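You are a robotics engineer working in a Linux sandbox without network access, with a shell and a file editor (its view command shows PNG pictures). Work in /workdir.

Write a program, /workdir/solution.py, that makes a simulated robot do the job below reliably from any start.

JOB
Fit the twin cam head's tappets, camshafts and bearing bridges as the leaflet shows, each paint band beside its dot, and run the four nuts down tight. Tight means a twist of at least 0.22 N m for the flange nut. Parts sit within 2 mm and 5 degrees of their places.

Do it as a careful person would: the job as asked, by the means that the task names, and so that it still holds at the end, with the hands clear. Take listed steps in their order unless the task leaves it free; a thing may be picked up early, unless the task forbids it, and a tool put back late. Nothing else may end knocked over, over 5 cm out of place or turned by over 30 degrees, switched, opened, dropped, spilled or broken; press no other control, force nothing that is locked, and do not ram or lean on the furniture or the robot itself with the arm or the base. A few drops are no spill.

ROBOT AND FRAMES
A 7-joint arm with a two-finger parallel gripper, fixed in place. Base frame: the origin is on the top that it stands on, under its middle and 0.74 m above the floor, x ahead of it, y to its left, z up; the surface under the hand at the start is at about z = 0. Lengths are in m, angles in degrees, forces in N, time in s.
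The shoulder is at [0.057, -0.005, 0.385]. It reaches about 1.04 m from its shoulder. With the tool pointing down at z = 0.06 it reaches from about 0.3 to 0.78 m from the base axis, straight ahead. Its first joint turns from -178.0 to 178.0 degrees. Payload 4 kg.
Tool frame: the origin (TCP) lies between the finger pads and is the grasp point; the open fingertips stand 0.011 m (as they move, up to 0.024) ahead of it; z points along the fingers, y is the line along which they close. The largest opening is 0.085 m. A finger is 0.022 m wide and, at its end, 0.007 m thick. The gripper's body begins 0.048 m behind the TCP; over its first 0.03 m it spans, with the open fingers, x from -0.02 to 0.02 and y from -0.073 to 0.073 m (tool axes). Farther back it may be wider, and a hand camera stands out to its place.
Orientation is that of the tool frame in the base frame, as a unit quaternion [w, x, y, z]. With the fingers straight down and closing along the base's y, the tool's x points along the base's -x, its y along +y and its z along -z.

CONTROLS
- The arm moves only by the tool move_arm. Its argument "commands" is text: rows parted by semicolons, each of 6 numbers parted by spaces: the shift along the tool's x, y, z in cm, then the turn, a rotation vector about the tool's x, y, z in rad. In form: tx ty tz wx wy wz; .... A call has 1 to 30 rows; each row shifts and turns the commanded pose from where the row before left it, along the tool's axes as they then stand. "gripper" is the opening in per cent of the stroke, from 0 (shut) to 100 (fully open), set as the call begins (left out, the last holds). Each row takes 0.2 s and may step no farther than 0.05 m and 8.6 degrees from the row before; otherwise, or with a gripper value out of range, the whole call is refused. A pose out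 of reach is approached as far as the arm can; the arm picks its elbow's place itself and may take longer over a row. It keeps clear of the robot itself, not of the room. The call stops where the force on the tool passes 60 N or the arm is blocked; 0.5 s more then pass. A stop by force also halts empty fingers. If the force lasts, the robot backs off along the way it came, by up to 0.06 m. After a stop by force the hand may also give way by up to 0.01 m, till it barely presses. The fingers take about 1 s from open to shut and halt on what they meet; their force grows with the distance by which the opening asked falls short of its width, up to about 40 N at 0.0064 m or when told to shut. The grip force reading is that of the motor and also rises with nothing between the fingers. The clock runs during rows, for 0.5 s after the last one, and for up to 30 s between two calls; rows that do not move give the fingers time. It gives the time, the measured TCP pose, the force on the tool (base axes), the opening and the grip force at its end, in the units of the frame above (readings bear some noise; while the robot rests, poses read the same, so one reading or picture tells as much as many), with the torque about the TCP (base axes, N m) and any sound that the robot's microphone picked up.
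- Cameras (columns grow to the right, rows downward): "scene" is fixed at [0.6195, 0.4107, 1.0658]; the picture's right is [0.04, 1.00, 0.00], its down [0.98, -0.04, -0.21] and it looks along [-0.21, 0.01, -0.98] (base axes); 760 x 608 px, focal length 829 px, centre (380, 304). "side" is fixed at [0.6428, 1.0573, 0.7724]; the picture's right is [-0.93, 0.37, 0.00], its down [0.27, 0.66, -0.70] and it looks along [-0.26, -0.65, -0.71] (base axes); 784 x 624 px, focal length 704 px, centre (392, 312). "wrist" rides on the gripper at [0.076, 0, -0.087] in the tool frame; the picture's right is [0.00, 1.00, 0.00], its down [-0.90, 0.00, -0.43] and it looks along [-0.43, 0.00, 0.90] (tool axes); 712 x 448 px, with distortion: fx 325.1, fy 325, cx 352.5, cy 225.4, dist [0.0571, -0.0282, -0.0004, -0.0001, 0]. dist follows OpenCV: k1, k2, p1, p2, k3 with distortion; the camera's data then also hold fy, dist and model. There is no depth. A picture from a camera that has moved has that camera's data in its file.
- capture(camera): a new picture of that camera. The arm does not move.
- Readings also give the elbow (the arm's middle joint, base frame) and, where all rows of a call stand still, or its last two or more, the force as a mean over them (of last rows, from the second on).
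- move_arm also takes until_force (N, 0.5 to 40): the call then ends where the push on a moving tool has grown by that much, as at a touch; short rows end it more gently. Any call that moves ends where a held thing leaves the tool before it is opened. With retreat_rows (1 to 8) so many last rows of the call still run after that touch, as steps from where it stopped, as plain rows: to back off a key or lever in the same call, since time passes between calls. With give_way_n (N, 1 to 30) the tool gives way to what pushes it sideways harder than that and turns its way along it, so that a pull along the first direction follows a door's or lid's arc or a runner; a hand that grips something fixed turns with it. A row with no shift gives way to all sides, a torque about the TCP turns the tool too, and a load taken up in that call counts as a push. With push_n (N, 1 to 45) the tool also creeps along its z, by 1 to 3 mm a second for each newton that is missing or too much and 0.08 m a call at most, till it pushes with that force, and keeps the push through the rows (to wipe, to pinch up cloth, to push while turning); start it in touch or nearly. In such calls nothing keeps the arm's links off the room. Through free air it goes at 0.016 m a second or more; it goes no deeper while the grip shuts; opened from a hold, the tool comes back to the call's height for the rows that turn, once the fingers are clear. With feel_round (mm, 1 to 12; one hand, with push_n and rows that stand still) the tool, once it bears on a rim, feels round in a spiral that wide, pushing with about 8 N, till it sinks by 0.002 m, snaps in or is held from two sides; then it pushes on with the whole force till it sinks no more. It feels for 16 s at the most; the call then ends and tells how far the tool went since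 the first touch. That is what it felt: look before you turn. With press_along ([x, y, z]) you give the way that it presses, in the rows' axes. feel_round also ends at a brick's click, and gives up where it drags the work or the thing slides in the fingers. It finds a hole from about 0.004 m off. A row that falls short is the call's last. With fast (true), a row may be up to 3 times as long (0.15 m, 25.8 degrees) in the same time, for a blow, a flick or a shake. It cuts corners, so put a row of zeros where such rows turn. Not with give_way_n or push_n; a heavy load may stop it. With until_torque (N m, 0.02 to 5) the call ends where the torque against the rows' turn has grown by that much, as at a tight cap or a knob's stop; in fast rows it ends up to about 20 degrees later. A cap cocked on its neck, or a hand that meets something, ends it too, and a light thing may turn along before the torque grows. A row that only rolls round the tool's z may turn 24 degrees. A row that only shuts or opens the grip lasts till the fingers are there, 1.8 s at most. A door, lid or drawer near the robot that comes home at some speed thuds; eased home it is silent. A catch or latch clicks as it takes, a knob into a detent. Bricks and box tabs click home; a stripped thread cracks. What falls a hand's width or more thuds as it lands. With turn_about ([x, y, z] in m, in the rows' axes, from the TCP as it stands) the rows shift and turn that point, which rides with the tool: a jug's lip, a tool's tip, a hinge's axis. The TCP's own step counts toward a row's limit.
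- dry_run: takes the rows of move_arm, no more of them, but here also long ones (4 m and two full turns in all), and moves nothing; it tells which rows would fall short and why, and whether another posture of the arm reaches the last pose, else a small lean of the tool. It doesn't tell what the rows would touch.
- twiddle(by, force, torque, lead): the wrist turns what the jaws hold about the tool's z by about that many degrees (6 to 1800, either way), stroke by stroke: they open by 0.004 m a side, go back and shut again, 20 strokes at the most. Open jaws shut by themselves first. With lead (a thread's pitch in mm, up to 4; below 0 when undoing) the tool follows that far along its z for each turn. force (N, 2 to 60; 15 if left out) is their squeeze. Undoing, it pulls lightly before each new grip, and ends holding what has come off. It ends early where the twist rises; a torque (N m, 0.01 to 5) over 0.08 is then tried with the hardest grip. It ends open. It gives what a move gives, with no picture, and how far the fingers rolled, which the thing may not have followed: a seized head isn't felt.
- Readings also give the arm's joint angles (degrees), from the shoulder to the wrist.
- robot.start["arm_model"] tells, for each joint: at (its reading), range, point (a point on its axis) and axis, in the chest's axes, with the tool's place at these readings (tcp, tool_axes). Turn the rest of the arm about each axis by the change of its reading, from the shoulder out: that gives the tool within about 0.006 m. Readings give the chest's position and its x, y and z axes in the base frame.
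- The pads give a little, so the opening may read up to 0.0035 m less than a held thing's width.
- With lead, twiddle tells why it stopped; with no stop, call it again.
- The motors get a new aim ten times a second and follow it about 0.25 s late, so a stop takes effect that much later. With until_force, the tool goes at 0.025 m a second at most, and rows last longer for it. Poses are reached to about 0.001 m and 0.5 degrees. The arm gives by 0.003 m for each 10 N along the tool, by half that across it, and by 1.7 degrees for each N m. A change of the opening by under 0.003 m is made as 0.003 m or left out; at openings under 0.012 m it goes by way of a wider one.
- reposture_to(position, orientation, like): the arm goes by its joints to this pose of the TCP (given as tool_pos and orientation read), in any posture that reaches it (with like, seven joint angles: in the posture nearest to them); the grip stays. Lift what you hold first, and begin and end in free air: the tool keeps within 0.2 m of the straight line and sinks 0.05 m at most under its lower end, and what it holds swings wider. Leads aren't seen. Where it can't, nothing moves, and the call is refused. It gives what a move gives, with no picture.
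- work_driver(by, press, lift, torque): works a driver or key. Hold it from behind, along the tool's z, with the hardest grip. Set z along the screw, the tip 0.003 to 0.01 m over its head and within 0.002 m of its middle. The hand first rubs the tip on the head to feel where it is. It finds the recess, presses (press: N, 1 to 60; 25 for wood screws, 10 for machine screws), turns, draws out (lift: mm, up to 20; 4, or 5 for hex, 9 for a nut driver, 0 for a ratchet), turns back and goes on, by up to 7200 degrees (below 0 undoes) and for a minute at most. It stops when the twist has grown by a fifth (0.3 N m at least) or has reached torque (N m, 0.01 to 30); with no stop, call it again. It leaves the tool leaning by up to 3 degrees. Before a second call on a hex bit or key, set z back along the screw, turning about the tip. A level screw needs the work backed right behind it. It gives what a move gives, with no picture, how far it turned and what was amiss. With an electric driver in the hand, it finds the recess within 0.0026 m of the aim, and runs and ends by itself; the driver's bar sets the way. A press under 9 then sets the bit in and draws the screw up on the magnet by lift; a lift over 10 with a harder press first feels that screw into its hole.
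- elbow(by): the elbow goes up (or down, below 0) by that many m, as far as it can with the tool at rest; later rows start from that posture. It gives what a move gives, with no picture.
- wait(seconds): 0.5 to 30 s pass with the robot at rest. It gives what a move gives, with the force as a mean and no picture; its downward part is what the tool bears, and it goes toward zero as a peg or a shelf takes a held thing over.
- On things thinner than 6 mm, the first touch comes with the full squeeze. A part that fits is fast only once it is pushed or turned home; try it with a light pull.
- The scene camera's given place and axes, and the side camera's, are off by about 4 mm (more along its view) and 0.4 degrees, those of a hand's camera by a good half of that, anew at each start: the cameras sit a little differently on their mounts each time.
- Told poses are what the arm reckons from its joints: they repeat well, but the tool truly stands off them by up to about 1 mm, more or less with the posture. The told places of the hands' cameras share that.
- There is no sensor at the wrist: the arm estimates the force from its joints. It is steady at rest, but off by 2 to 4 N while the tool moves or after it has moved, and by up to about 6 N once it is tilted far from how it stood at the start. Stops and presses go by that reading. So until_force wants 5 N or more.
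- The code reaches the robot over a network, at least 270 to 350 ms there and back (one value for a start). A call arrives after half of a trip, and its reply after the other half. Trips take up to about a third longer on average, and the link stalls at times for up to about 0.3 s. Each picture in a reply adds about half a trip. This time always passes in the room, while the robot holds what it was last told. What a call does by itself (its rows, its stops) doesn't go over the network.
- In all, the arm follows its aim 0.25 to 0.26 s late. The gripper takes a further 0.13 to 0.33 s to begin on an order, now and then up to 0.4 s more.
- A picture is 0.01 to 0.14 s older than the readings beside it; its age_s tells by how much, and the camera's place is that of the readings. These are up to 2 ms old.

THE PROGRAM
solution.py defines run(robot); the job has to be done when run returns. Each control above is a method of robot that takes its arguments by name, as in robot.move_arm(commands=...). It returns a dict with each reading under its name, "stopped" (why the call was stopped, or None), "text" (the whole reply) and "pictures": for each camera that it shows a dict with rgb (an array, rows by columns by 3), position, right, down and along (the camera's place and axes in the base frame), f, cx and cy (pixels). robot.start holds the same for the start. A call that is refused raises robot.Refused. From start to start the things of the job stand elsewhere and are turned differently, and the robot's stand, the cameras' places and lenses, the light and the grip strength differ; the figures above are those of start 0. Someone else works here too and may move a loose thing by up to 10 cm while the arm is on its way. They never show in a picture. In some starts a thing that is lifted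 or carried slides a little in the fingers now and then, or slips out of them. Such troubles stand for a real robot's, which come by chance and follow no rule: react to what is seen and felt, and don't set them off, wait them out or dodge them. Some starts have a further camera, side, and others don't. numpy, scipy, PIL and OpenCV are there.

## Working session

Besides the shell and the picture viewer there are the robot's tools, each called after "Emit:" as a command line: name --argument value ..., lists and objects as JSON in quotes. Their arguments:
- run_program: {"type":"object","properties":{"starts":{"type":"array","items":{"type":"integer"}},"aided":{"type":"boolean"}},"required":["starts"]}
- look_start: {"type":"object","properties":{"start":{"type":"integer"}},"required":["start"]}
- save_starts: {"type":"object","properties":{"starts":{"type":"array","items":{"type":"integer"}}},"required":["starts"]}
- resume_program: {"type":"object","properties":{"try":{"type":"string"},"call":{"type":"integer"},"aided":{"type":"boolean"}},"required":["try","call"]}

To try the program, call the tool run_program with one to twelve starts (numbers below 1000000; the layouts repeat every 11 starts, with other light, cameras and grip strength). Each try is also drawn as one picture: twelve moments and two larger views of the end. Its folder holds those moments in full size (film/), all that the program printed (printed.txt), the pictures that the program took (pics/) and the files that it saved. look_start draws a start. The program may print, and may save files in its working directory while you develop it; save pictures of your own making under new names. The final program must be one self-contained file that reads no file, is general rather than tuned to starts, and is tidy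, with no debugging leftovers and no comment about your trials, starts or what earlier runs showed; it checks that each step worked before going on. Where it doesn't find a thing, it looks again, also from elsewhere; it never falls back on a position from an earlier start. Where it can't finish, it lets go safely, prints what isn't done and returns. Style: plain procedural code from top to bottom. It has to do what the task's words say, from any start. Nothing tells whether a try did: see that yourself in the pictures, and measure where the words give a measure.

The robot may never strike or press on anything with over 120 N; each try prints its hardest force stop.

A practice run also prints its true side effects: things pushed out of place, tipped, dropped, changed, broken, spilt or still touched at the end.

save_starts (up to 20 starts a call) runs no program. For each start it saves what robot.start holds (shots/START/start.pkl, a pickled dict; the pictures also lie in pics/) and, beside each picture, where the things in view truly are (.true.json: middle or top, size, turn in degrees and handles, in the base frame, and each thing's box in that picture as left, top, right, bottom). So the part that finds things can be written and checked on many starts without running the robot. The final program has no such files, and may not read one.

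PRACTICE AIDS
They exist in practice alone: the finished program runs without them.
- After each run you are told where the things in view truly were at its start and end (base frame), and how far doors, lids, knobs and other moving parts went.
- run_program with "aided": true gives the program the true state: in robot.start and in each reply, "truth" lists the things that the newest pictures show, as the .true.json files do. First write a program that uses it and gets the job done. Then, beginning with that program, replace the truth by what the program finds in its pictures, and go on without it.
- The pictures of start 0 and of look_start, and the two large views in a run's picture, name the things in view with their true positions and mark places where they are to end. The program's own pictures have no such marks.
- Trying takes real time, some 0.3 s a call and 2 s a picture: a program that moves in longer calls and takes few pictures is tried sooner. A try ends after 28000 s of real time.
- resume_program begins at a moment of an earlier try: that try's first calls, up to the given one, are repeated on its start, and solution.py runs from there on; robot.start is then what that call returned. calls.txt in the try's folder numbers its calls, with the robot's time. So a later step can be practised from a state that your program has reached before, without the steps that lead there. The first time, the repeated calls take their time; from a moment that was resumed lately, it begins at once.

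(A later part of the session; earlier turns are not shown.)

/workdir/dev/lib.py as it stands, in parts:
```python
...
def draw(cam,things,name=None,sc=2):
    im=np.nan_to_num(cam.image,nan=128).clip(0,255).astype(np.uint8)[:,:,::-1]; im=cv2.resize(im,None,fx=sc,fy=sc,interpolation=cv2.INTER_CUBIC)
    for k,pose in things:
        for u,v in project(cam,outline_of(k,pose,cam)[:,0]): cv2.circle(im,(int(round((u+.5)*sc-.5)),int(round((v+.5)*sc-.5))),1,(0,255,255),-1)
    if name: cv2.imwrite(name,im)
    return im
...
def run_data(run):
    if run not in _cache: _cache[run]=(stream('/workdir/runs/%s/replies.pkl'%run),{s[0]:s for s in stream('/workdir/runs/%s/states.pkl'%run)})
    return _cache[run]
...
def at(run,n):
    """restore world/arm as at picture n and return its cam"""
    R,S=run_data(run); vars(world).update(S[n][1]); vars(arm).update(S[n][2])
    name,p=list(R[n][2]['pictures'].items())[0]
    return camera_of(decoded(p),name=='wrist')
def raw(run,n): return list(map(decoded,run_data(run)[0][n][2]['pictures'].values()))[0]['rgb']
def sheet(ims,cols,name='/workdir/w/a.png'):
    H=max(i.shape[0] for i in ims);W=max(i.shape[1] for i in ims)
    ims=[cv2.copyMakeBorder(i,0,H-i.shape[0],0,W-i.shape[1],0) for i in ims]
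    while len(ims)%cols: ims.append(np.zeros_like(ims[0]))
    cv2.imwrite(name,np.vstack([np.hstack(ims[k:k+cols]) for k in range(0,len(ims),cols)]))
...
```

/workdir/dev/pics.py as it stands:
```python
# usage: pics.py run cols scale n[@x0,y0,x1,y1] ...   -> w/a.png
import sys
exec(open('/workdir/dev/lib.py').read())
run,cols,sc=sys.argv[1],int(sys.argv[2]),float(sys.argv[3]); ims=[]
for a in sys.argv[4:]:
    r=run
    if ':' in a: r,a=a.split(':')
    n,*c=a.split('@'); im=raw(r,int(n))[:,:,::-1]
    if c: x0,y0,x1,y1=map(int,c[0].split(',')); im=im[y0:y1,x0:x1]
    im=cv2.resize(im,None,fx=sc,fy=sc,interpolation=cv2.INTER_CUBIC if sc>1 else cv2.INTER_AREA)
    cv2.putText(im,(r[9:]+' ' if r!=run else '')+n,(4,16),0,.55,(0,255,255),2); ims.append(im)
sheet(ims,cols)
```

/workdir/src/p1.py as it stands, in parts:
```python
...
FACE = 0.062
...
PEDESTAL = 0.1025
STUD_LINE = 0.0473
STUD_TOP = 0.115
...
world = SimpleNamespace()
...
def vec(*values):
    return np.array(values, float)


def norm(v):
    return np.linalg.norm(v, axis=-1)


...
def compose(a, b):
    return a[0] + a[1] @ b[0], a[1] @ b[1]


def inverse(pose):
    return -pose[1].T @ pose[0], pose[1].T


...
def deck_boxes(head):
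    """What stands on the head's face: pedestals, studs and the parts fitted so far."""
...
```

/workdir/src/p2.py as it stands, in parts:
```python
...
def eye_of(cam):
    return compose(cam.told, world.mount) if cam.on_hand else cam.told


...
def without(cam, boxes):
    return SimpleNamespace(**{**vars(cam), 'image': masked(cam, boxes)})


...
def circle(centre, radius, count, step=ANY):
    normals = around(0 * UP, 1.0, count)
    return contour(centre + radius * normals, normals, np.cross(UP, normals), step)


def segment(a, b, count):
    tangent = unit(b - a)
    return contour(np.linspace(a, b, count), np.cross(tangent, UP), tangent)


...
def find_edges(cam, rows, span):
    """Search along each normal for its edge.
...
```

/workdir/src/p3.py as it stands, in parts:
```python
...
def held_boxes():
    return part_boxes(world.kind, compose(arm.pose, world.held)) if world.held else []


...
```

```bash
cd /workdir; awk '/^> fit_part/{n++} n==2' runs/014_start0/log.txt | cut -c1-200; echo ......; awk '/^> fit_part/{n++} n==10' runs/014_start0/log.txt | cut -c1-220 | head -48
```

```text
> fit_part inlet tappet <[-34.2  28.   71. ] y0.0> 0.0160 0.0030
  < plan_for  {grip=<[ 0.   0.  16.8] y0.0 l[0. 0.]> take=<[322.6 140.   29. ] y-15.0> put=<[-34.2  28.   71. ] y0.0>}
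  > pick {inlet tappet <[322.6 140.   29. ] y-0.0> n48 s1.00 m0.75 d[-0.3 -0.   0. ] [ 0.  0. -0.]} {grip=<[ 0.   0.  16.8] y0.0 l[0. 0.]> take=<[322.6 140.   29. ] y-15.0> put=<[-34.2  28.   71. ] y0
    #35 t54.8 11r <[322.6 139.9 170.1] y-14.9 l[-0.   0.2]> e[-0.1 -0.1  0.1] F[ 0.5  2.1 -0.8] T-0.01 g37.2/0 j7 -41  
    #36 pic wrist settle[ 0.  -0.4  0.1] e[-0.1 -0.5  0.2]
    < fit pick {inlet tappet <[322.4 140.8  29. ] y-15.0> n48 s1.00 m0.82 d[-0.5  0.7 -0. ] [ 0.  0. -0.]}
    #37 t57.0 4r <[322.6 140.7  81.5] y-14.8 l[-0.1  0.1]> e[ 0.2 -0.1 -0.2] F[0.6 0.7 1.1] T0.11 g37.2/0 j7 -41  
    #38 pic wrist settle[ 0.2 -0.  -0.2] e[ 0.3 -0.1 -0.4]
    < fit pick {inlet tappet <[322.2 141.   29.1] y-15.0> n94 s0.98 m0.84 d[-0.2  0.1  0.1] [ 0.  0. -0.]}
    #39 t60.3 9r <[322.7 140.9  46.4] y-14.8 l[-0.1  0.1]> e[ 0.5 -0.1  0.5] F[ 0.7  1.9 -1.2] T0.06 g37.2/0 j7 -40 until_force=7 
    < lower_to  0.0005
    #40 t62.0 1r <[322.6 140.9  46.7] y-14.8 l[-0.1  0.1]> e[ 0.4 -0.1  0.8] F[ 0.8  2.  -0.3] T0.06 g27.9/40 j7 -40 gap=0 
  < pick  True
  > insert <[-34.2  28.   71. ] y0.0> 0.0160 0.0030
    #41 t65.4 13r <[372.  389.3 169.9] y11.4 l[-0.2  0.3]> e[ 0.  -0.1 -0.1] F[ 0.1  1.  -1.2] T0.10 g27.9/40 j7 -43  
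    #42 pic wrist settle[ 0.2 -0.5  0.3] e[ 0.1 -0.5  0.2]
    < fit measure_held {inlet tappet <[371.3 388.7 152.9] y11.1> n25 s0.96 m0.70 d[-0.4  0.1  0.2] [ 0.   0.1 -0. ]}
    < fit track_head {head <[410.7 367.7  -0. ] y11.0> n239 s0.93 m0.79 d[ 0.1 -0.7  0. ] [-0.   0.  -0.1]}
    #43 t67.4 3r <[372.3 388.9 116.2] y11.4 l[-0.2  0.3]> e[-0.3  0.2 -0.2] F[-0.2  2.4 -1.3] T0.05 g27.9/40 j7 -44  
    #44 pic wrist settle[ 0.3 -0.2  0.1] e[-0.  -0.  -0.1]
    < fit measure_held {inlet tappet <[371.8 388.7  98.8] y11.1> n14 s0.54 m0.35 d[ 0.   0.1 -0. ] [ 0. -0. -0.]}
    < fit track_head {head <[410.7 367.7   0. ] y11.1> n128 s0.73 m0.76 d[-0.   0.1  0. ] [0.  0.  0.1]}
    #45 t69.1 1r <[373.2 388.6 109.3] y11.4 l[-0.1  0.2]> e[ 0.6 -0.1 -0.1] F[ 1.   0.9 -0.4] T0.08 g27.9/40 j7 -44  
    #46 t71.1 6r <[372.6 388.6  88.5] y11.4 l[-0.2  0.3]> e[-0.  -0.1  0.1] F[ 0.5  1.6 -1.9] T0.04 g27.9/39 j7 -44 until_force=8 
    < lower_to  0.0001
  < insert  True
  #47 t72.6 1r <[372.6 388.6  88.6] y11.4 l[-0.2  0.3]> e[-0.  -0.1  0.2] F[ 0.6  1.4 -1.6] T0.03 g37.2/0 j7 -44 gap=0.0370 
  #48 t73.8 2r <[373.4 388.7 123.7] y11.4 l[-0.1  0.2]> e[ 0.8 -0.   0.3] F[ 0.1  2.  -0.4] T-0.06 g37.2/0 j7 -43  
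  #49 pic wrist settle[-0.1 -0.1 -0.5] e[ 0.6 -0.1 -0.1]
  < fit track_head {head <[410.5 368.    0. ] y11.0> n134 s0.75 m0.77 d[-0.1  0.3  0. ] [ 0. -0. -0.]}
  < fit height_over {inlet tappet <[371.4 388.8  69.3] y11.0> n46 s0.96 m0.62 d[-0.2 -0.1 -1.7] [-0. -0. -0.]}
  < height_over  -0.0017
< fit_part  True
......
> fit_part exhaust camshaft <[  0. -28.  86.] y0.0> 0.0140 0.0015
  < plan_for  {grip=<[ 5.5  0.  16.6] y0.0 l[6. 0.]> take=<[358.9 672.7  32. ] y89.3> put=<[  0. -28.  86.] y0.0>}
  > pick {exhaust camshaft <[358.9 672.7  32. ] y89.3> n180 s0.96 m0.58 d[-1.   1.3  0. ] [-0.  -0.  -0.7]} {grip=<[ 5.5  0.  16.6] y0.0 l[6. 0.]> take=<[358.9 672.7  32. ] y89.3> put=<[  0. -28.  86.] y0.0>}
    #181 t268.3 13r <[359.  677.6 169.8] y89.2 l[5.7 0.2]> e[ 0.1 -0.6 -0.2] F[ 1.7  1.2 -1.3] T-0.03 g27.9/0 j7 18  
    #182 pic wrist settle[-0.6  0.4 -0.2] e[-0.4 -0.2 -0.3]
    < fit pick {exhaust camshaft <[359.1 672.4  32.2] y89.4> n186 s0.99 m0.61 d[-0.3 -0.2  0.2] [0.  0.  0.1]}
    #183 t270.7 4r <[359.4 677.5  85. ] y89.2 l[6. 0.]> e[ 0.3 -0.4  0.1] F[-0.1 -0.2 -1.6] T0.02 g27.9/0 j7 17  
    #184 pic wrist settle[-0.   0.3  0.1] e[ 0.2 -0.2  0.1]
    < fit pick {exhaust camshaft <[359.1 672.5  33.3] y89.3> n315 s0.89 m0.59 d[ 0.2 -0.   1.1] [-0. -0. -0.]}
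    #185 t274.0 9r <[358.6 677.5  50. ] y89.2 l[6. 0.]> e[-0.6 -0.5 -0. ] F[ 0.1  1.1 -1.1] T0.01 g27.9/0 j7 17 until_force=7 
    < lower_to  -0.0000
    #186 t275.6 1r <[359.  677.5  50.5] y89.2 l[6. 0.]> e[-0.2 -0.5  0.5] F[ 0.1  1.2 -0.8] T0.02 g20.0/40 j7 17 gap=0 
  < pick  True
  > insert <[  0. -28.  86.] y0.0> 0.0140 0.0015
    #187 t279.8 16r <[420.6 340.8 170.2] y11.0 l[5.6 0. ]> e[ 0.2 -0.2  0.2] F[ 1.1  0.6 -5.9] T0.05 g20.0/39 j7 -49  
    #188 pic wrist settle[ 0.1  0.2 -0.6] e[ 0.2 -0.  -0.4]
    < fit measure_held {exhaust camshaft <[415.1 340.  152.2] y11.1> n58 s0.97 m0.62 d[-0.7  0.3 -0.2] [0.  0.1 0. ]}
    < fit track_head {head <[411.1 367.6   0. ] y11.1> n18 s0.95 m0.61 d[ 0.8 -0.   0. ] [0.  0.  0.1]}
    > find_head
      #189 t282.1 4r <[407.5 367.8 246.7] y-2.7 l[0.1 0.1]> e[-0.1  0.3  0.1] F[ 1.8  0.3 -6.7] T-0.05 g20.0/40 j7 -56  
      #190 pic wrist settle[ 0.2 -0.3 -0.4] e[ 0.1 -0.  -0.3]
      < head_in  <[410.9 367.3   0. ] y10.9>
    < find_head  True
    #191 t285.1 4r <[421.2 340.6 169.8] y10.8 l[5.9 0.1]> e[-0.5 -0.1 -0.2] F[ 1.2  1.9 -6.7] T0.03 g20.0/40 j7 -49  
    #192 pic wrist settle[0.1 0.  0.1] e[-0.4 -0.1 -0.1]
    < fit measure_held {exhaust camshaft <[415.6 339.6 152.5] y10.9> n58 s0.97 m0.60 d[-0.1  0.  -0.1] [-0.   0.1 -0. ]}
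    < fit track_head {head <[410.4 367.5   0. ] y10.8> n19 s1.00 m0.61 d[-0.5  0.3  0. ] [ 0.  -0.  -0.1]}
    > find_head
      #193 t287.4 4r <[408.3 367.9 246.8] y-2.4 l[0.1 0.1]> e[0.2 0.5 0.3] F[ 0.2  0.6 -5.7] T-0.07 g20.0/39 j7 -56  
      #194 pic wrist settle[-0.3 -0.6 -0.6] e[-0.1 -0.1 -0.3]
      < head_in  <[410.7 367.4   0. ] y11.0>
    < find_head  True
    #195 t290.3 4r <[421.4 340.8 169.8] y10.8 l[ 6.1 -0.2]> e[-0.2 -0.1 -0.2] F[ 1.1  0.4 -5.3] T0.03 g20.0/40 j7 -49  
    #196 pic wrist settle[-0.2 -0.2  0. ] e[-0.4 -0.2 -0.1]
    < fit measure_held {exhaust camshaft <[415.6 339.6 152.2] y10.9> n59 s0.98 m0.61 d[-0.1  0.  -0.1] [-0.   0.1 -0. ]}
    < fit track_head {head <[410.8 367.5   0. ] y10.9> n21 s1.00 m0.64 d[0.1 0.1 0. ] [ 0.  0. -0.]}
    > find_head
      #197 t292.7 4r <[408.2 367.6 246.3] y-2.4 l[-0.1 -0.1]> e[ 0.3  0.1 -0.2] F[ 0.1  1.  -6.8] T-0.01 g20.0/39 j7 -56  
      #198 pic wrist settle[-0.2 -0.1 -0. ] e[ 0.1 -0.  -0.2]
      < head_in  <[410.9 367.2   0. ] y10.9>
    < find_head  True
  < insert  False
  #199 t297.7 13r <[359.1 678.4 170. ] y89.0 l[ 6.5 -0.1]> e[-0.  -0.1  0. ] F[ 0.1  1.5 -6.1] T0.05 g20.0/40 j7 17  
  #200 t299.4 4r <[358.5 678.1  84.9] y89.0 l[ 6.5 -0.1]> e[-0.6 -0.4 -0.7] F[-0.1  2.2 -6.9] T0.14 g20.0/40 j7 16  
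  #201 t302.3 10r <[358.7 678.2  50.4] y89.0 l[ 6.4 -0.2]> e[-0.4 -0.3  0.8] F[ 1.2  0.  -3.8] T0.11 g20.0/40 j7 17 until_force=7 
  < lower_to  0.0008
  #202 t303.8 1r <[359.  678.2  49.6] y89.2 l[6.4 0.3]> e[-0.1 -0.3  0. ] F[ 0.   1.3 -0.7] T0.06 g27.9/0 j7 17 gap=0.0280 
  #203 t305.0 2r <[358.7 678.8  84.5] y89.2 l[6.3 0. ]> e[-0.4  0.3 -0.1] F[ 1.4  0.7 -1.6] T0.07 g27.9/0 j7 17  
```

```bash
cd /workdir; awk '/^> fit_part/{n++} n==8' runs/014_start9/log.txt | cut -c1-220 | head -42
```

```text
> fit_part exhaust tappet <[ 75. -28.  71.] y0.0> 0.0160 0.0030
  < plan_for  {grip=<[-1.2  0.  17.2] y0.0 l[3. 0.]> take=<[ 739.  -261.6   29. ] y0.0> put=<[ 75. -28.  71.] y0.0>}
  > pick {exhaust tappet <[ 739.  -261.6   29. ] y0.0> n48 s1.00 m0.64 d[-0.5 -0.3  0. ] [-0. -0.  0.]} {grip=<[-1.2  0.  17.2] y0.0 l[3. 0.]> take=<[ 739.  -261.6   29. ] y0.0> put=<[ 75. -28.  71.] y0.0>}
    #142 t210.1 13r <[ 737.3 -261.3  170.2] y0.1 l[3.2 0.2]> e[-0.4  0.3  0.2] F[-0.5  0.5  0.8] T0.10 g32.4/0 j7 23  
    #143 pic wrist settle[-0.1  0.1  0.3] e[-0.4  0.3  0.3]
    < fit pick {exhaust tappet <[ 738.4 -261.8   29. ] y0.0> n48 s1.00 m0.70 d[-0.6 -0.2 -0. ] [ 0. -0.  0.]}
    #144 t212.5 4r <[ 736.9 -261.5   82.1] y0.2 l[3.3 0.1]> e[-0.2  0.3 -0.1] F[-0.4  0.6  0.7] T0.07 g32.4/0 j7 24  
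    #145 pic wrist settle[-0.  -0.2  0.2] e[-0.3  0.   0.1]
    < fit pick {exhaust tappet <[ 738.5 -261.9   29.3] y0.0> n95 s0.99 m0.73 d[ 0.1 -0.1  0.3] [-0.  0. -0.]}
    #146 t215.7 9r <[ 737.  -261.5   46.5] y0.2 l[3.2 0.1]> e[-0.2  0.4  0. ] F[-1.   0.8 -0.5] T0.13 g32.4/0 j7 24 until_force=7 
    < lower_to  0.0000
    #147 t217.4 1r <[ 737.  -261.6   47. ] y0.2 l[3.2 0.1]> e[-0.2  0.3  0.5] F[-0.8  1.   0. ] T0.12 g23.5/36 j7 24 gap=0 
  < pick  True
  > insert <[ 75. -28.  71.] y0.0> 0.0160 0.0030
    #148 t221.2 14r <[551.1 -18.6 169.5] y5.2 l[ 3.2 -0. ]> e[-0.5  0.8 -0.5] F[-0.6 -0.5  0. ] T-0.02 g23.5/36 j7 12  
    #149 pic wrist settle[ 0.1 -0.4 -0.2] e[-0.3  0.4 -0.5]
    < fit measure_held {exhaust tappet <[552.2 -19.1 151.6] y5.0> n15 s0.60 m0.57 d[-0.5  0.1  0. ] [ 0. -0.  0.]}
    < fit track_head {head <[476.9   1.1   0. ] y5.9> n49 s1.00 m0.82 d[ 1.  -0.6  0. ] [ 0.  -0.   0.7]}
    #150 t223.3 3r <[553.1 -18.6 116.2] y6.2 l[3.  0.1]> e[ 0.2  0.4 -0.6] F[-0.4 -0.8  0.4] T0.09 g23.5/36 j7 13  
    #151 pic wrist settle[-0.4 -0.2  0.2] e[-0.2  0.2 -0.3]
    < fit measure_held {exhaust tappet <[553.5 -19.   98.7] y6.0> n12 s0.48 m0.28 d[-0.5 -0.   0.1] [-0.  0. -0.]}
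    < fit track_head {head <[478.   -1.3   0. ] y7.4> n11 s0.79 m0.40 d[ 0.9 -2.5 -0. ] [-0.   0.   1.5]}
    #152 t225.5 4r <[552.9 -18.9 170.3] y6.2 l[ 3. -0.]> e[0.  0.1 0.3] F[-1.7  0.  -1. ] T-0.10 g23.5/36 j7 12  
    #153 pic wrist settle[-0.1  0.1 -0.5] e[-0.1  0.2 -0.1]
    < fit measure_held {exhaust tappet <[553.8 -18.9 152.2] y5.9> n17 s0.68 m0.57 d[-0.3  0.   0.1] [0. 0. 0.]}
    < fit track_head {head <[476.9   0.8   0. ] y6.0> n49 s1.00 m0.81 d[-0.  -0.2  0. ] [ 0.  -0.   0.2]}
    #154 t227.6 3r <[553.2 -18.6 116.4] y6.2 l[3.  0.1]> e[-0.1  0.4 -0.3] F[-0.5 -0.1 -1.3] T0.15 g23.5/36 j7 13  
    #155 pic wrist settle[-0.4  0.2 -0.2] e[-0.5  0.5 -0.4]
    < fit measure_held {exhaust tappet <[553.  -18.5  98.5] y6.0> n12 s0.48 m0.29 d[-0.8  0.1 -0.1] [ 0. -0.  0.]}
    < fit track_head {head <[477.4  -0.2   0. ] y7.0> n10 s0.77 m0.32 d[ 0.4 -1.   0. ] [ 0.  -0.   0.9]}
    #156 t229.9 4r <[553.1 -18.9 170. ] y6.1 l[ 3.3 -0.1]> e[-0.2  0.1  0. ] F[-0.3  1.  -0.3] T-0.16 g23.5/35 j7 12  
    #157 pic wrist settle[0.2 0.4 0.2] e[-0.   0.4  0.2]
    < fit measure_held {exhaust tappet <[554.4 -18.6 152.7] y5.9> n15 s0.60 m0.56 d[0.  0.1 0. ] [0. 0. 0.]}
    < fit track_head {head <[476.7   1.4   0. ] y5.8> n51 s0.98 m0.77 d[-0.1  0.5  0. ] [ 0.   0.  -0.3]}
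    #158 t231.9 3r <[552.3 -19.1 116. ] y6.2 l[3.3 0. ]> e[-0.7 -0.2 -0.7] F[-0.6 -0.3  0.5] T0.03 g23.5/36 j7 13  
    #159 pic wrist settle[-0.1  0.   0.7] e[-0.7 -0.2  0. ]
    < fit measure_held {exhaust tappet <[553.1 -19.1  99.1] y5.9> n13 s0.52 m0.25 d[-0.3  0.   0. ] [0. 0. 0.]}
    < fit track_head {head <[477.9  -0.6   0. ] y7.4> n12 s0.86 m0.37 d[ 0.9 -2.  -0. ] [-0.   0.   1.7]}
  < insert  False
  #160 t235.8 12r <[ 737.4 -261.6  169.3] y0.2 l[3.4 0.5]> e[-0.4 -0.2 -0.7] F[-2.5  1.1 -0.5] T-0.02 g23.5/36 j7 23  
  #161 t237.6 4r <[ 738.  -261.7   82.6] y0.3 l[3.4 0.3]> e[ 0.2 -0.3 -0.1] F[-1.3  0.5 -0.1] T0.01 g23.5/36 j7 24  
  #162 t240.3 9r <[ 738.5 -261.8   49.8] y0.3 l[3.6 0.3]> e[ 0.7 -0.4  3.1] F[-1.4  1.   4. ] T0.14 g23.5/36 j7 24 until_force=7 
```

```bash
cd /workdir; cat > w/t15.py <<'E'
exec(open('/workdir/dev/lib.py').read())
import sys
ims=[]
for a in sys.argv[1:]:
    run,n=a.split(':'); cam=at(run,int(n)); ims.append(raw(run,int(n))[:,:,::-1].copy())
    ims.append(draw(without(cam,deck_boxes(world.head)+held_boxes()),[('head',world.head)],None,1))
sheet(ims,2)
E
python3 w/t15.py 014_start0:188 014_start9:149 014_start9:151
```

```text
(no output)
```

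View /workdir/w/a.png

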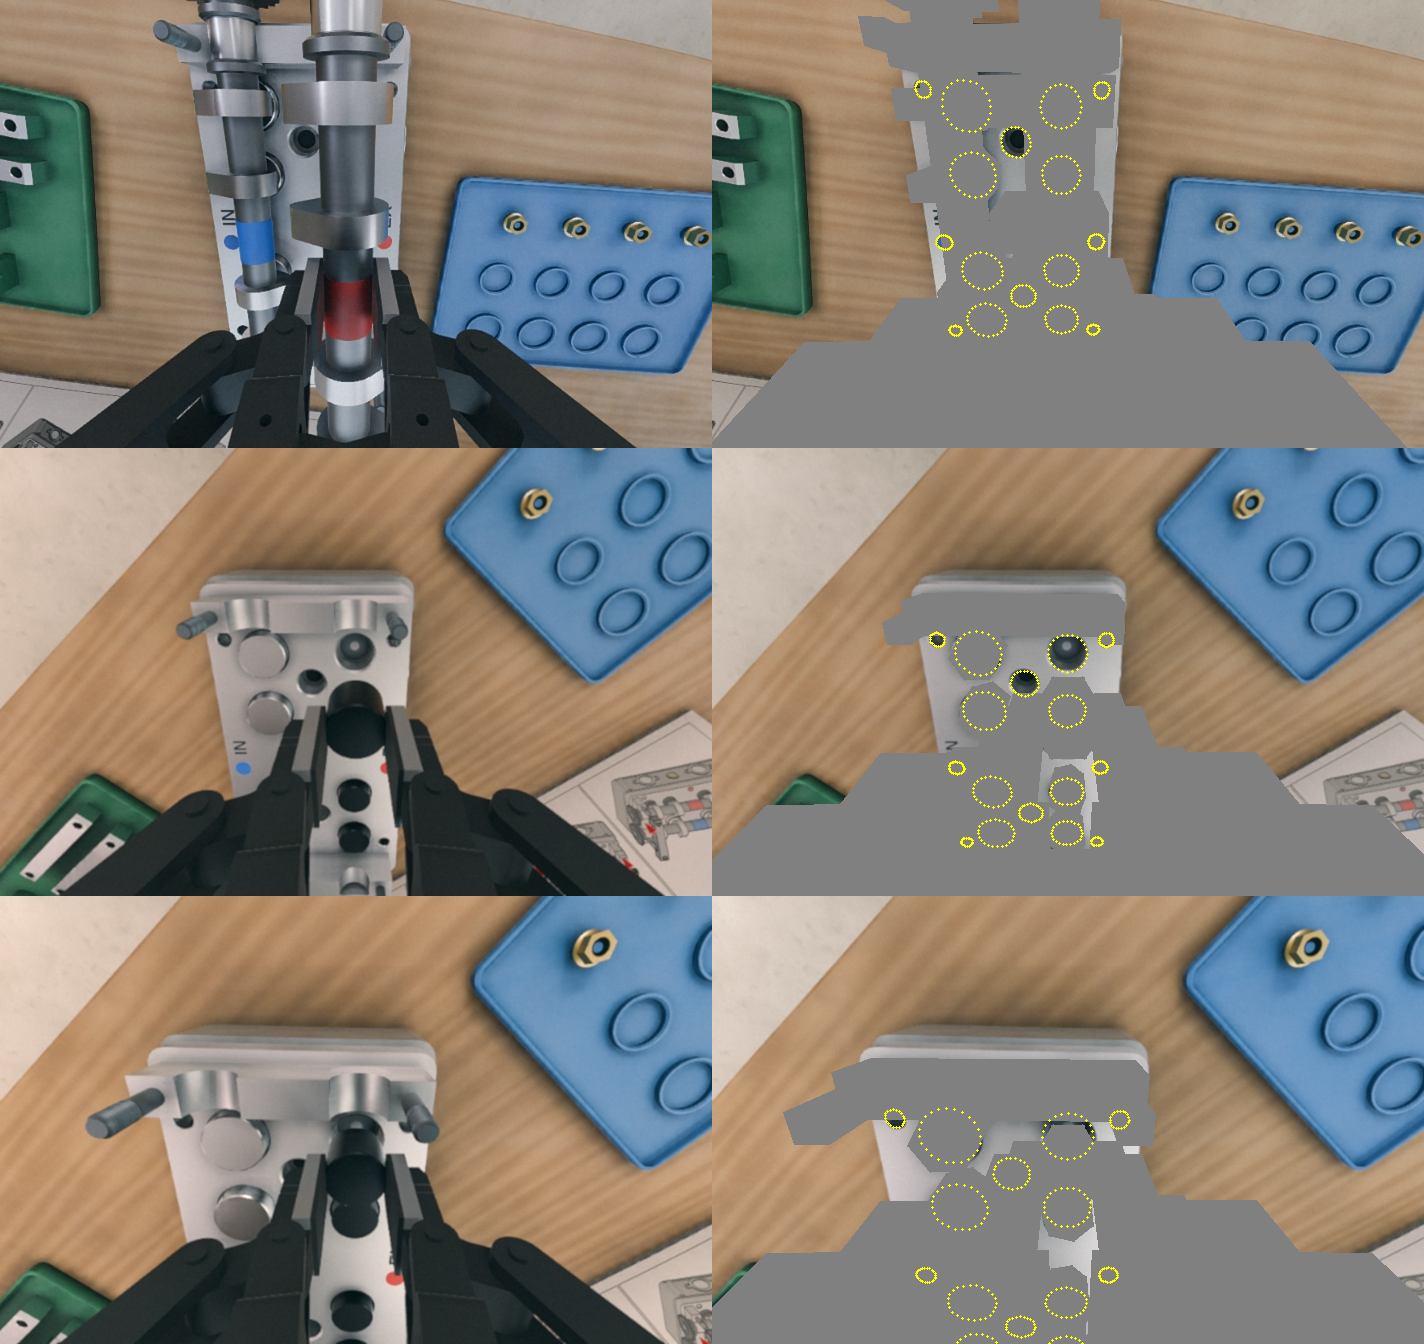

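```bash
cd /workdir; for s in 0 2 6 9; do echo == $s; grep -h "measure_held" runs/014_start$s/log.txt | sed -E 's/.*\{(.{5}).* (n[0-9]+) s([0-9.]+) m([0-9.]+) d(\[[^]]*\]).*/\1 \2 \3 \4 \5/' | head -20 | paste - - ; grep -h "< height_over" runs/014_start$s/log.txt | awk '{printf "%s ",$3}'; echo; grep -h "< lower_to" runs/014_start$s/log.txt | head -20| awk '{printf "%s ",$3}'; echo; grep -c dry runs/014_start$s/log.txt; grep END runs/014_start$s/log.txt; done; grep -h "plan_for" runs/014_start[26]/log.txt | cut -c1-130 | grep " 32\. " | uniq | head -5
cat > w/t16.py <<'E'
exec(open('/workdir/dev/lib.py').read())
# measure outer edges / stud tops from calibration views
np.set_printoptions(precision=2)
for run in ('014_start0','014_start2','014_start6','014_start9'):
    R,S=run_data(run); at(run,12); H=world.head; M=world.mount
    for n in (5,7,9):
        cam=at(run,n); world.mount=M; e=compose(inverse(H),eye_of(cam))[0]; out='%s %d eye %s'%(run[9:],n,(e*1000).round())
        for name,rows in [('+y',segment(vec(.1,.065,FACE),vec(-.1,.065,FACE),40)),('-y',segment(vec(-.1,-.065,FACE),vec(.1,-.065,FACE),40)),('+x',segment(vec(.12,-.05,FACE),vec(.12,.05,FACE),30)),('-x',segment(vec(-.12,.05,FACE),vec(-.12,-.05,FACE),30))]+[('st',circle(vec(x,y,STUD_TOP),.0038,24)) for x in (-PEDESTAL,PEDESTAL) for y in (-STUD_LINE,STUD_LINE)]:
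            rows[:,:3]=rows[:,:3]@H[1].T; rows[:,0]+=H[0]
            p,m,l=find_edges(cam,rows,.003 if name!='st' else .0015)
            if len(m)>8:
                nn=np.array([rows[np.argmin(norm(rows[:,0]-q)),1] for q in p]); d=m/np.sum(l*nn,1)*1000
                out+=' %s %.1f(%.1f)'%(name,np.nanmedian(d),np.nanmedian(np.abs(d-np.nanmedian(d))))
        print(out)
E
python3 w/t16.py; python3 dev/pics.py 014_start0 2 1.3 5 7 9 190
```

```text
== 0
inlet n25 0.96 0.79 [-0.5  0.3  0.2]	inlet n21 0.81 0.76 [0.1 0.2 0.1]
inlet n25 0.96 0.70 [-0.4  0.1  0.2]	inlet n14 0.54 0.35 [ 0.   0.1 -0. ]
inlet n26 1.00 0.63 [-0.3  0.2  0.1]	inlet n22 0.85 0.38 [-0.1 -0.1  0.1]
inlet n24 0.92 0.59 [-0.5  0.4  0.2]	inlet n25 0.96 0.44 [0.  0.  0.1]
inlet n24 0.92 0.55 [0.1 0.1 0.1]	inlet n22 0.85 0.41 [ 0.  -0.1  0. ]
exhau n22 0.88 0.67 [-0.5 -0.   0. ]	exhau n16 0.64 0.40 [ 0.  -0.1  0. ]
exhau n21 0.84 0.41 [ 0.4 -0.2 -0.1]	exhau n12 0.48 0.25 [-1.1 -0.  -0. ]
exhau n21 0.88 0.58 [-0.  -0.1  0. ]	exhau n21 0.88 0.58 [-0.  0. -0.]
exhau n24 1.00 0.74 [-0.  -0.1 -0. ]	exhau n22 0.92 0.69 [ 0. -0.  0.]
inlet n59 0.98 0.63 [-0.6  0.2 -0.1]	inlet n56 0.93 0.62 [-0.1  0.1 -0.1]
-0.0007 -0.0017 -0.0010 -0.0003 0.0001 -0.0006 -0.0015 -0.0003 -0.0002 
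-0.0003 0.0005 0.0005 0.0001 -0.0004 -0.0001 0.0007 0.0136 0.0136 -0.0002 -0.0002 0.0139 -0.0000 -0.0007 0.0003 0.0002 0.0009 0.0003 0.0002 0.0005 
0
END mount [ 1.3  1.3 -7.4] [3.6 3.  1. ] balance [103.2 100.7  96.3]
== 2
inlet n25 0.96 0.65 [0.4 0.1 0.2]	inlet n22 0.85 0.47 [-0.   0.   0.1]
inlet n23 0.88 0.72 [0.2 0.  0.2]	inlet n23 0.88 0.48 [ 0. -0. -0.]
inlet n25 0.96 0.82 [0.3 0.  0.3]	inlet n20 0.77 0.68 [0.1 0.2 0.1]
inlet n23 0.88 0.68 [-0.1 -0.1  0.3]	inlet n19 0.73 0.47 [-0.1  0.1  0.2]
exhau n23 0.92 0.62 [ 0.2 -0.   0.2]	exhau n22 0.88 0.55 [ 0. -0.  0.]
exhau n18 0.75 0.49 [ 0.4 -0.1  0.2]	exhau n20 0.83 0.53 [ 0.2 -0.   0.2]
exhau n14 0.54 0.44 [-1.1 -0.1 -0.2]	exhau n15 0.58 0.56 [-1.  -0.2 -0.1]
exhau n19 0.79 0.42 [-0.1 -0.1  0.1]	exhau n20 0.80 0.35 [ 0.1 -0.1  0.1]
inlet n45 0.79 0.55 [ 0.1 -0.1 -0.3]	inlet n52 0.93 0.58 [ 0.1  0.2 -0. ]
exhau n55 0.95 0.71 [ 0.4 -0.1 -0.2]	exhau n53 0.95 0.70 [ 0.1 -0.1 -0.1]
0.0001 -0.0008 -0.0017 -0.0005 -0.0001 -0.0007 -0.0010 -0.0005 -0.0008 
-0.0000 0.0003 -0.0006 -0.0003 -0.0009 -0.0003 0.0003 0.0001 -0.0001 0.0007 -0.0000 0.0001 0.0000 -0.0000 -0.0005 0.0000 -0.0004 0.0009 -0.0005 0.0010 
23
END mount [-0.2  1.6 -5.2] [-0.3 -2.6 -1.3] balance [101.1 100.4  98.5]
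== 6
inlet n23 0.88 0.67 [0.3 0.2 0.2]	inlet n23 0.88 0.63 [0.1 0.1 0.2]
inlet n22 0.85 0.75 [ 0.3 -0.   0.3]	inlet n22 0.85 0.49 [ 0.  -0.1 -0. ]
inlet n25 1.00 0.78 [ 0.3 -0.2  0.3]	inlet n19 0.76 0.60 [0. 0. 0.]
inlet n25 0.96 0.73 [ 0.3 -0.2  0.4]	inlet n22 0.85 0.51 [ 0.3 -0.1  0.2]
exhau n21 0.88 0.52 [0.1 0.3 0.1]	exhau n22 0.92 0.54 [0.1 0.2 0.1]
exhau n18 0.69 0.48 [ 0.1 -0.1  0.1]	exhau n18 0.69 0.47 [0.4 0.1 0.2]
exhau n16 0.64 0.52 [-0.   0.2  0.1]	exhau n13 0.52 0.52 [-0.1  0.1 -0. ]
exhau n19 0.79 0.62 [ 0.2 -0.1  0.1]	exhau n17 0.71 0.44 [ 0.  -0.1  0.1]
inlet n54 0.93 0.70 [ 0.2  0.1 -0.5]	inlet n57 0.98 0.74 [ 0.2  0.  -0.2]
exhau n56 0.95 0.70 [ 0.5 -0.1 -0.3]	exhau n56 0.95 0.72 [ 0.2 -0.  -0.2]
0.0000 -0.0011 -0.0020 -0.0004 -0.0007 -0.0016 -0.0016 -0.0009 0.0005 
-0.0004 -0.0000 -0.0009 -0.0003 0.0000 0.0006 0.0009 0.0005 0.0003 0.0001 -0.0002 0.0000 -0.0006 -0.0002 -0.0005 -0.0003 -0.0002 0.0006 0.0003 0.0008 
0
END mount [0.4 1.7 4.9] [-1.1  0.4  0.3] balance [100.1  99.7 100.2]
== 9
inlet n26 1.00 0.68 [ 0.  -0.   0.3]	inlet n14 0.54 0.35 [-1.3 -0.   0.1]
inlet n22 0.85 0.60 [ 0.1 -0.1  0.1]	inlet n19 0.73 0.32 [-0. -0. -0.]
inlet n25 0.96 0.71 [ 0.  -0.3  0.2]	inlet n21 0.78 0.36 [ 0.  -0.2  0.2]
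inlet n23 0.88 0.52 [-0.  -0.1  0.3]	inlet n20 0.77 0.32 [ 0.1 -0.   0.1]
inlet n23 0.92 0.54 [ 0.1 -0.   0.3]	inlet n22 0.88 0.31 [0.1 0.  0. ]
exhau n23 0.88 0.56 [-0.  -0.1 -0.1]	exhau n22 0.85 0.52 [-0.  -0.1 -0. ]
exhau n21 0.88 0.46 [-0.1  0.2  0.1]	exhau n14 0.58 0.27 [0.1 0.1 0. ]
exhau n21 0.84 0.64 [-0.  -0.   0.1]	exhau n15 0.60 0.51 [-0.   0.  -0.1]
exhau n15 0.60 0.57 [-0.5  0.1  0. ]	exhau n12 0.48 0.28 [-0.5 -0.   0.1]
exhau n17 0.68 0.57 [-0.3  0.   0.1]	exhau n12 0.48 0.29 [-0.8  0.1 -0.1]
-0.0004 -0.0010 -0.0019 -0.0006 -0.0003 -0.0009 -0.0018 
0.0007 0.0000 0.0000 0.0007 0.0004 0.0003 0.0002 0.0003 -0.0001 -0.0005 -0.0009 0.0001 0.0005 0.0000 0.0000 0.0031 -0.0005 0.0007 -0.0007 0.0001 
0
END mount [-1.1  2.2  4.1] [2.3 0.8 0.3] balance [ 96.7 100.5 103.1]
  < plan_for  {grip=<[ 8.  -2.6 16.6] y180.0 l[ 0. -9.]> take=<[ 43.4 262.7  32. ] y174.3> put=<[ 0. 28. 86.] y0.0>}
  < plan_for  {grip=<[ 8.   0.  16.8] y180.0 l[0. 0.]> take=<[ 51.1 318.8  32. ] y172.3> put=<[  0. -28.  86.] y0.0>}
  < plan_for  {grip=<[ 3.1  0.9 16.2] y-179.7 l[-12.   3.]> take=<[ 51.9 318.5  32. ] y172.3> put=<[  0. -28.  86.] y0.0>}
  < plan_for  {grip=<[ 4.3  0.  16.5] y180.0 l[-9.  0.]> take=<[ 53.  318.6  32. ] y172.4> put=<[  0. -28.  86.] y0.0>}
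  < plan_for  {grip=<[ 4.3  0.  16.5] y180.0 l[-9.  0.]> take=<[ 53.3 318.5  32. ] y172.4> put=<[  0. -28.  86.] y0.0>}
0 5 eye [-47.  22. 272.] +y -2.5(0.0) -y -2.5(0.0) +x 1.4(1.0) st -0.1(0.3) st 0.1(0.3)
0 7 eye [ 50.  29. 273.] +y -2.6(0.1) -y -2.4(0.0) +x -1.0(0.0) -x 0.7(1.5) st 0.1(0.3) st -0.0(0.4) st 0.1(0.2)
0 9 eye [  8. -60. 272.] +y -2.3(0.1) -y 0.3(0.5) +x -0.3(1.1) -x -0.3(1.1) st 0.2(0.2) st 0.1(0.2) st 0.1(0.2)
2 5 eye [ 55.  -2. 270.] +y -2.4(0.0) -y -2.5(0.0) -x 1.3(1.2) st -0.3(0.2) st 0.2(0.1)
2 7 eye [-29. -50. 270.] +y -2.1(0.0) -y -1.0(0.3) +x 1.0(1.0) -x 2.4(0.1) st 0.1(0.5) st -0.2(0.6) st 0.3(0.5)
2 9 eye [-27.  46. 270.] +y -1.4(0.9) -y -2.2(0.0) +x -0.6(1.4) -x 2.2(0.1) st 0.0(0.2) st 0.1(0.5)
6 5 eye [ 52.  17. 261.] +y -2.5(0.0) -y -2.2(0.0) -x 1.5(0.9) st -0.2(0.3)
6 7 eye [ -9. -47. 262.] +y -2.1(0.1) -y -1.3(0.5) +x 0.6(0.8) -x -0.3(0.8) st -0.0(0.1) st 0.1(0.4) st 0.1(0.2)
6 9 eye [-34.  38. 261.] +y -2.4(0.1) -y -2.2(0.0) +x 1.1(1.4) -x 1.8(0.8) st 0.0(0.1) st 0.1(0.4) st 0.1(0.3)
9 5 eye [-24.  48. 261.] +y -2.6(0.1) -y -2.3(0.0) +x 1.3(0.9) -x -2.0(0.4) st -0.1(0.4) st 0.2(0.2)
9 7 eye [ 49.  -1. 262.] +y -2.3(0.0) -y -2.5(0.0) -x 1.5(0.9) st 0.3(0.2) st -0.2(0.5)
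9 9 eye [-30. -41. 262.] +y -2.2(0.0) -y -1.8(0.2) +x 1.7(0.7) -x 0.1(2.6) st 0.2(0.4) st 0.3(0.2) st 0.1(0.4)
```

View /workdir/w/a.png

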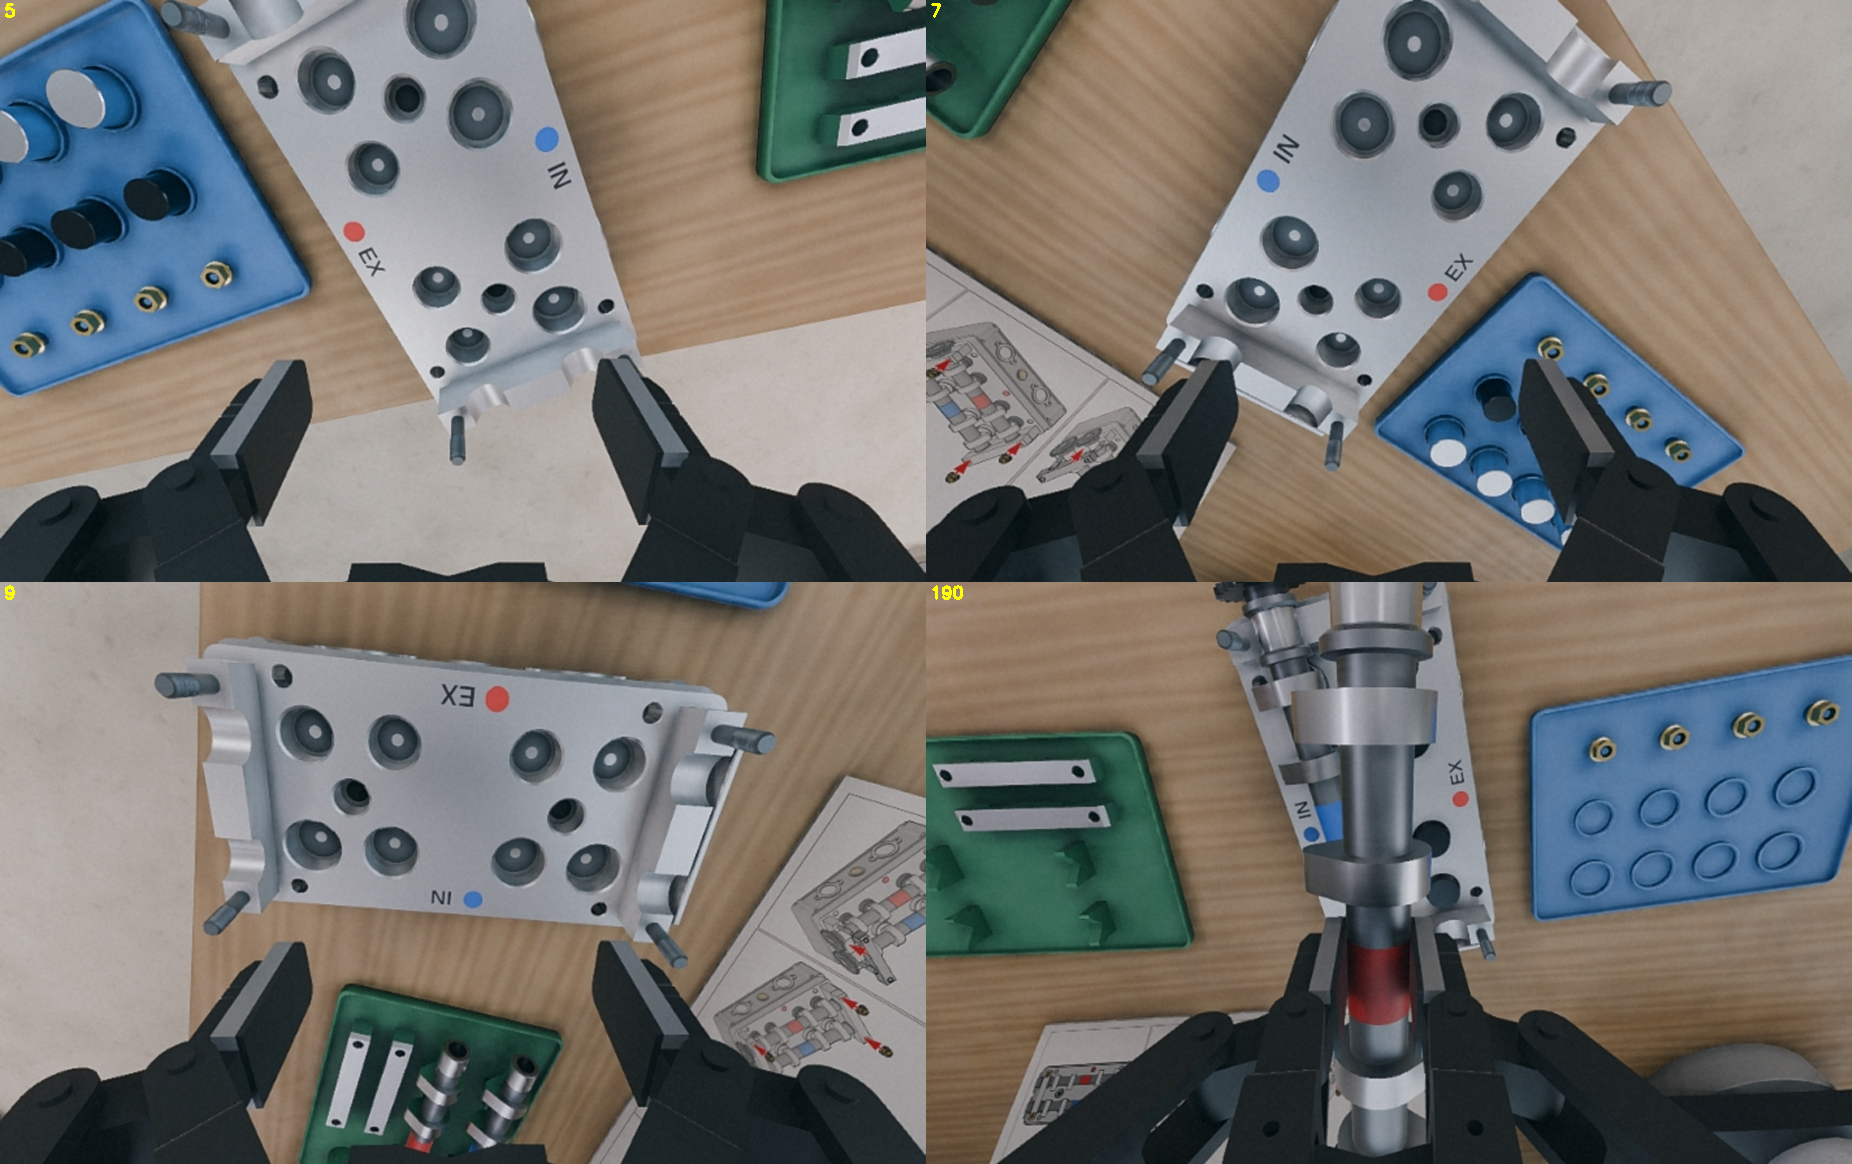

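```bash
cd /workdir; grep -B11 -A14 "lower_to  0.013" runs/014_start0/log.txt | cut -c1-190 | grep -v "pic wrist" | head -60
```

```text
  > insert <[75. 28. 71.] y180.0> 0.0160 0.0030
    #75 t117.1 30r <[479.2 409.6 170.8] y-168.7 l[-0.3  0.1]> e[-0.2  0.5  0.8] F[ 0.4  0.3 -1.9] T-0.01 g27.6/39 j7 117  
    < fit measure_held {inlet tappet <[480.2 410.3 153.5] y-168.9> n24 s0.92 m0.59 d[-0.5  0.4  0.2] [ 0.   0.1 -0. ]}
    < fit track_head {head <[411.  368.1   0. ] y10.9> n187 s0.96 m0.81 d[-0.   0.4 -0. ] [-0.  0. -0.]}
    #77 t119.2 3r <[479.  410.3 116.5] y-168.9 l[ 0.2 -0. ]> e[ 0.2  0.6 -0.1] F[ 0.9  1.3 -3.4] T0.04 g27.6/40 j7 115  
    < fit measure_held {inlet tappet <[479.3 410.5  98.9] y-168.9> n25 s0.96 m0.44 d[0.  0.  0.1] [-0.  0.  0.]}
    < fit track_head {head <[411.2 367.9   0. ] y11.0> n137 s0.87 m0.80 d[ 0.1 -0.3  0. ] [-0.   0.   0.1]}
    #79 t120.8 1r <[479.1 409.6 109.5] y-168.9 l[ 0.2 -0.1]> e[ 0.1 -0.1 -0. ] F[ 0.4  1.6 -1.6] T0.07 g27.6/40 j7 115  
    #80 t122.6 6r <[479.2 409.7 102.1] y-168.9 l[ 0.3 -0. ]> e[ 0.2  0.  13.6] F[-1.2  1.2 -2.6] T0.11 g27.6/40 j7 115 until_force=8 stopped in row 5: the force on the tool changed by as muc
    < lower_to  0.0136
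    #81 t124.3 4r <[479.2 409.7 102.1] y-169.0 l[ 0.2 -0. ]> e[ 0.2  0.  13.6] F[-1.2  1.7 -2.1] T0.11 g27.6/39 j7 115 until_force=14 stopped in row 4: the force on the tool changed by as mu
    < lower_to  0.0136
    #82 t126.0 4r <[479.7 410.5 170.2] y-168.9 l[ 0.2 -0.1]> e[0.7 0.8 0.2] F[ 1.3  2.2 -2.8] T0.03 g27.6/40 j7 117  
    < fit measure_held {inlet tappet <[479.9 410.4 152.5] y-168.9> n24 s0.92 m0.55 d[0.1 0.1 0.1] [ 0.  0. -0.]}
    < fit track_head {head <[411.2 367.9   0. ] y11.0> n187 s0.95 m0.80 d[-0.   0.1 -0. ] [-0.   0.  -0.1]}
    #84 t128.0 3r <[479.  409.4 116.6] y-168.9 l[ 0.2 -0.1]> e[-0.1 -0.4  0.2] F[ 0.   1.3 -1.5] T0.00 g27.6/40 j7 116  
    < fit measure_held {inlet tappet <[479.2 409.7  99.3] y-168.9> n22 s0.85 m0.41 d[ 0.  -0.1  0. ] [-0.  0.  0.]}
    < fit track_head {head <[411.2 367.7   0. ] y11.0> n136 s0.87 m0.80 d[-0.  -0.2  0. ] [-0.  -0.   0.1]}
    #86 t129.7 1r <[479.  409.2 109. ] y-168.9 l[ 0.3 -0. ]> e[-0.  -0.4 -0.3] F[ 1.3  1.6 -0.8] T0.03 g27.6/40 j7 115  
    #87 t131.7 6r <[479.  409.4  88.1] y-168.9 l[ 0.2 -0. ]> e[-0.  -0.2 -0.2] F[ 0.8  1.2 -0.8] T0.11 g27.6/40 j7 115 until_force=8 
    < lower_to  -0.0002
  < insert  True
  #88 t133.2 1r <[479.1 409.4  88.2] y-168.9 l[ 0.2 -0.1]> e[ 0.1 -0.2 -0.1] F[ 0.9  1.3 -0.5] T0.11 g37.2/0 j7 115 gap=0.0370 
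  #89 t134.4 2r <[479.  410.  123.6] y-168.9 l[ 0.2 -0.1]> e[-0.   0.4  0.3] F[ 0.9  2.6 -2.2] T-0.04 g37.2/0 j7 116  
--
  > insert <[-75. -28.  71.] y0.0> 0.0160 0.0030
    #100 t153.6 10r <[342.6 325.7 170.1] y10.7 l[0.2 0.1]> e[-0.1 -0.1  0.1] F[ 1.5  1.7 -1.8] T0.12 g23.7/40 j7 -43  
    < fit measure_held {exhaust tappet <[342.6 325.5 153. ] y10.8> n22 s0.88 m0.67 d[-0.5 -0.   0. ] [-0.  0.  0.]}
    < fit track_head {head <[410.5 367.9   0. ] y11.0> n160 s0.92 m0.81 d[-0.6  0.2  0. ] [ 0. -0.  0.]}
    #102 t155.7 3r <[342.2 324.8 116.2] y11.1 l[-0.1 -0.1]> e[-0.4 -1.2  0. ] F[ 2.6  1.6 -1.7] T0.06 g23.7/40 j7 -43  
    < fit measure_held {exhaust tappet <[342.1 325.2  99.4] y11.2> n16 s0.64 m0.40 d[ 0.  -0.1  0. ] [ 0.  0. -0.]}
    < fit track_head {head <[410.2 367.8   0. ] y10.9> n104 s0.80 m0.78 d[-0.2 -0.   0. ] [ 0.   0.  -0.1]}
    #104 t157.3 1r <[342.8 325.7 108.7] y11.1 l[0. 0.]> e[ 0.6 -0.3 -0.4] F[ 0.4  1.3 -1.7] T0.08 g23.7/40 j7 -43  
    #105 t158.9 6r <[342.4 325.4 102. ] y11.1 l[0. 0.]> e[ 0.2 -0.6 13.9] F[ 1.3  0.5 -2.3] T0.00 g23.7/40 j7 -44 until_force=8 stopped in row 4: the force on the tool changed by as much as 
    < lower_to  0.0139
    #106 t160.6 4r <[342.  325.6  88.1] y11.1 l[0. 0.]> e[-0.2 -0.4 -0. ] F[ 1.1  1.5 -1.7] T0.10 g23.7/40 j7 -44 until_force=14 
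    < lower_to  -0.0000
  < insert  True
  #107 t162.2 1r <[342.  325.6  87.9] y10.7 l[0. 0.]> e[-0.2 -0.4 -0.2] F[ 1.6  1.9 -0.7] T0.09 g33.5/0 j7 -44 gap=0.0330 
  #108 t163.5 2r <[342.  325.6 123.3] y10.7 l[0.  0.1]> e[-0.2 -0.4  0.2] F[ 1.5  1.2 -2.8] T0.01 g33.5/0 j7 -43  
  < fit track_head {head <[410.1 367.9   0. ] y11.0> n108 s0.87 m0.80 d[-0.1  0.1  0. ] [ 0.  -0.   0.1]}
  < fit height_over {exhaust tappet <[341.7 326.   71.1] y11.0> n36 s0.75 m0.52 d[-0.2 -0.1  0.1] [-0. -0. -0.]}
  < height_over  0.0001
< fit_part  True
> fit_part exhaust tappet <[-34.2 -28.   71. ] y0.0> 0.0160 0.0030
  < plan_for  {grip=<[ 0.   0.  17.1] y0.0 l[0. 0.]> take=<[377.1 146.3  29. ] y-15.0> put=<[-34.2 -28.   71. ] y0.0>}
  > pick {exhaust tappet <[377.1 146.3  29. ] y0.0> n47 s0.98 m0.58 d[-0.1 -0.2  0. ] [-0.  0.  0.]} {grip=<[ 0.   0.  17.1] y0.0 l[0. 0.]> take=<[377.1 146.3  29. ] y-15.0> put=<[-34.2 -28.
    #112 t167.6 9r <[376.3 146.  169.6] y-14.7 l[0.1 0. ]> e[-0.8 -0.3 -0.4] F[ 0.1  1.8 -1.2] T-0.01 g33.5/0 j7 -39  
```

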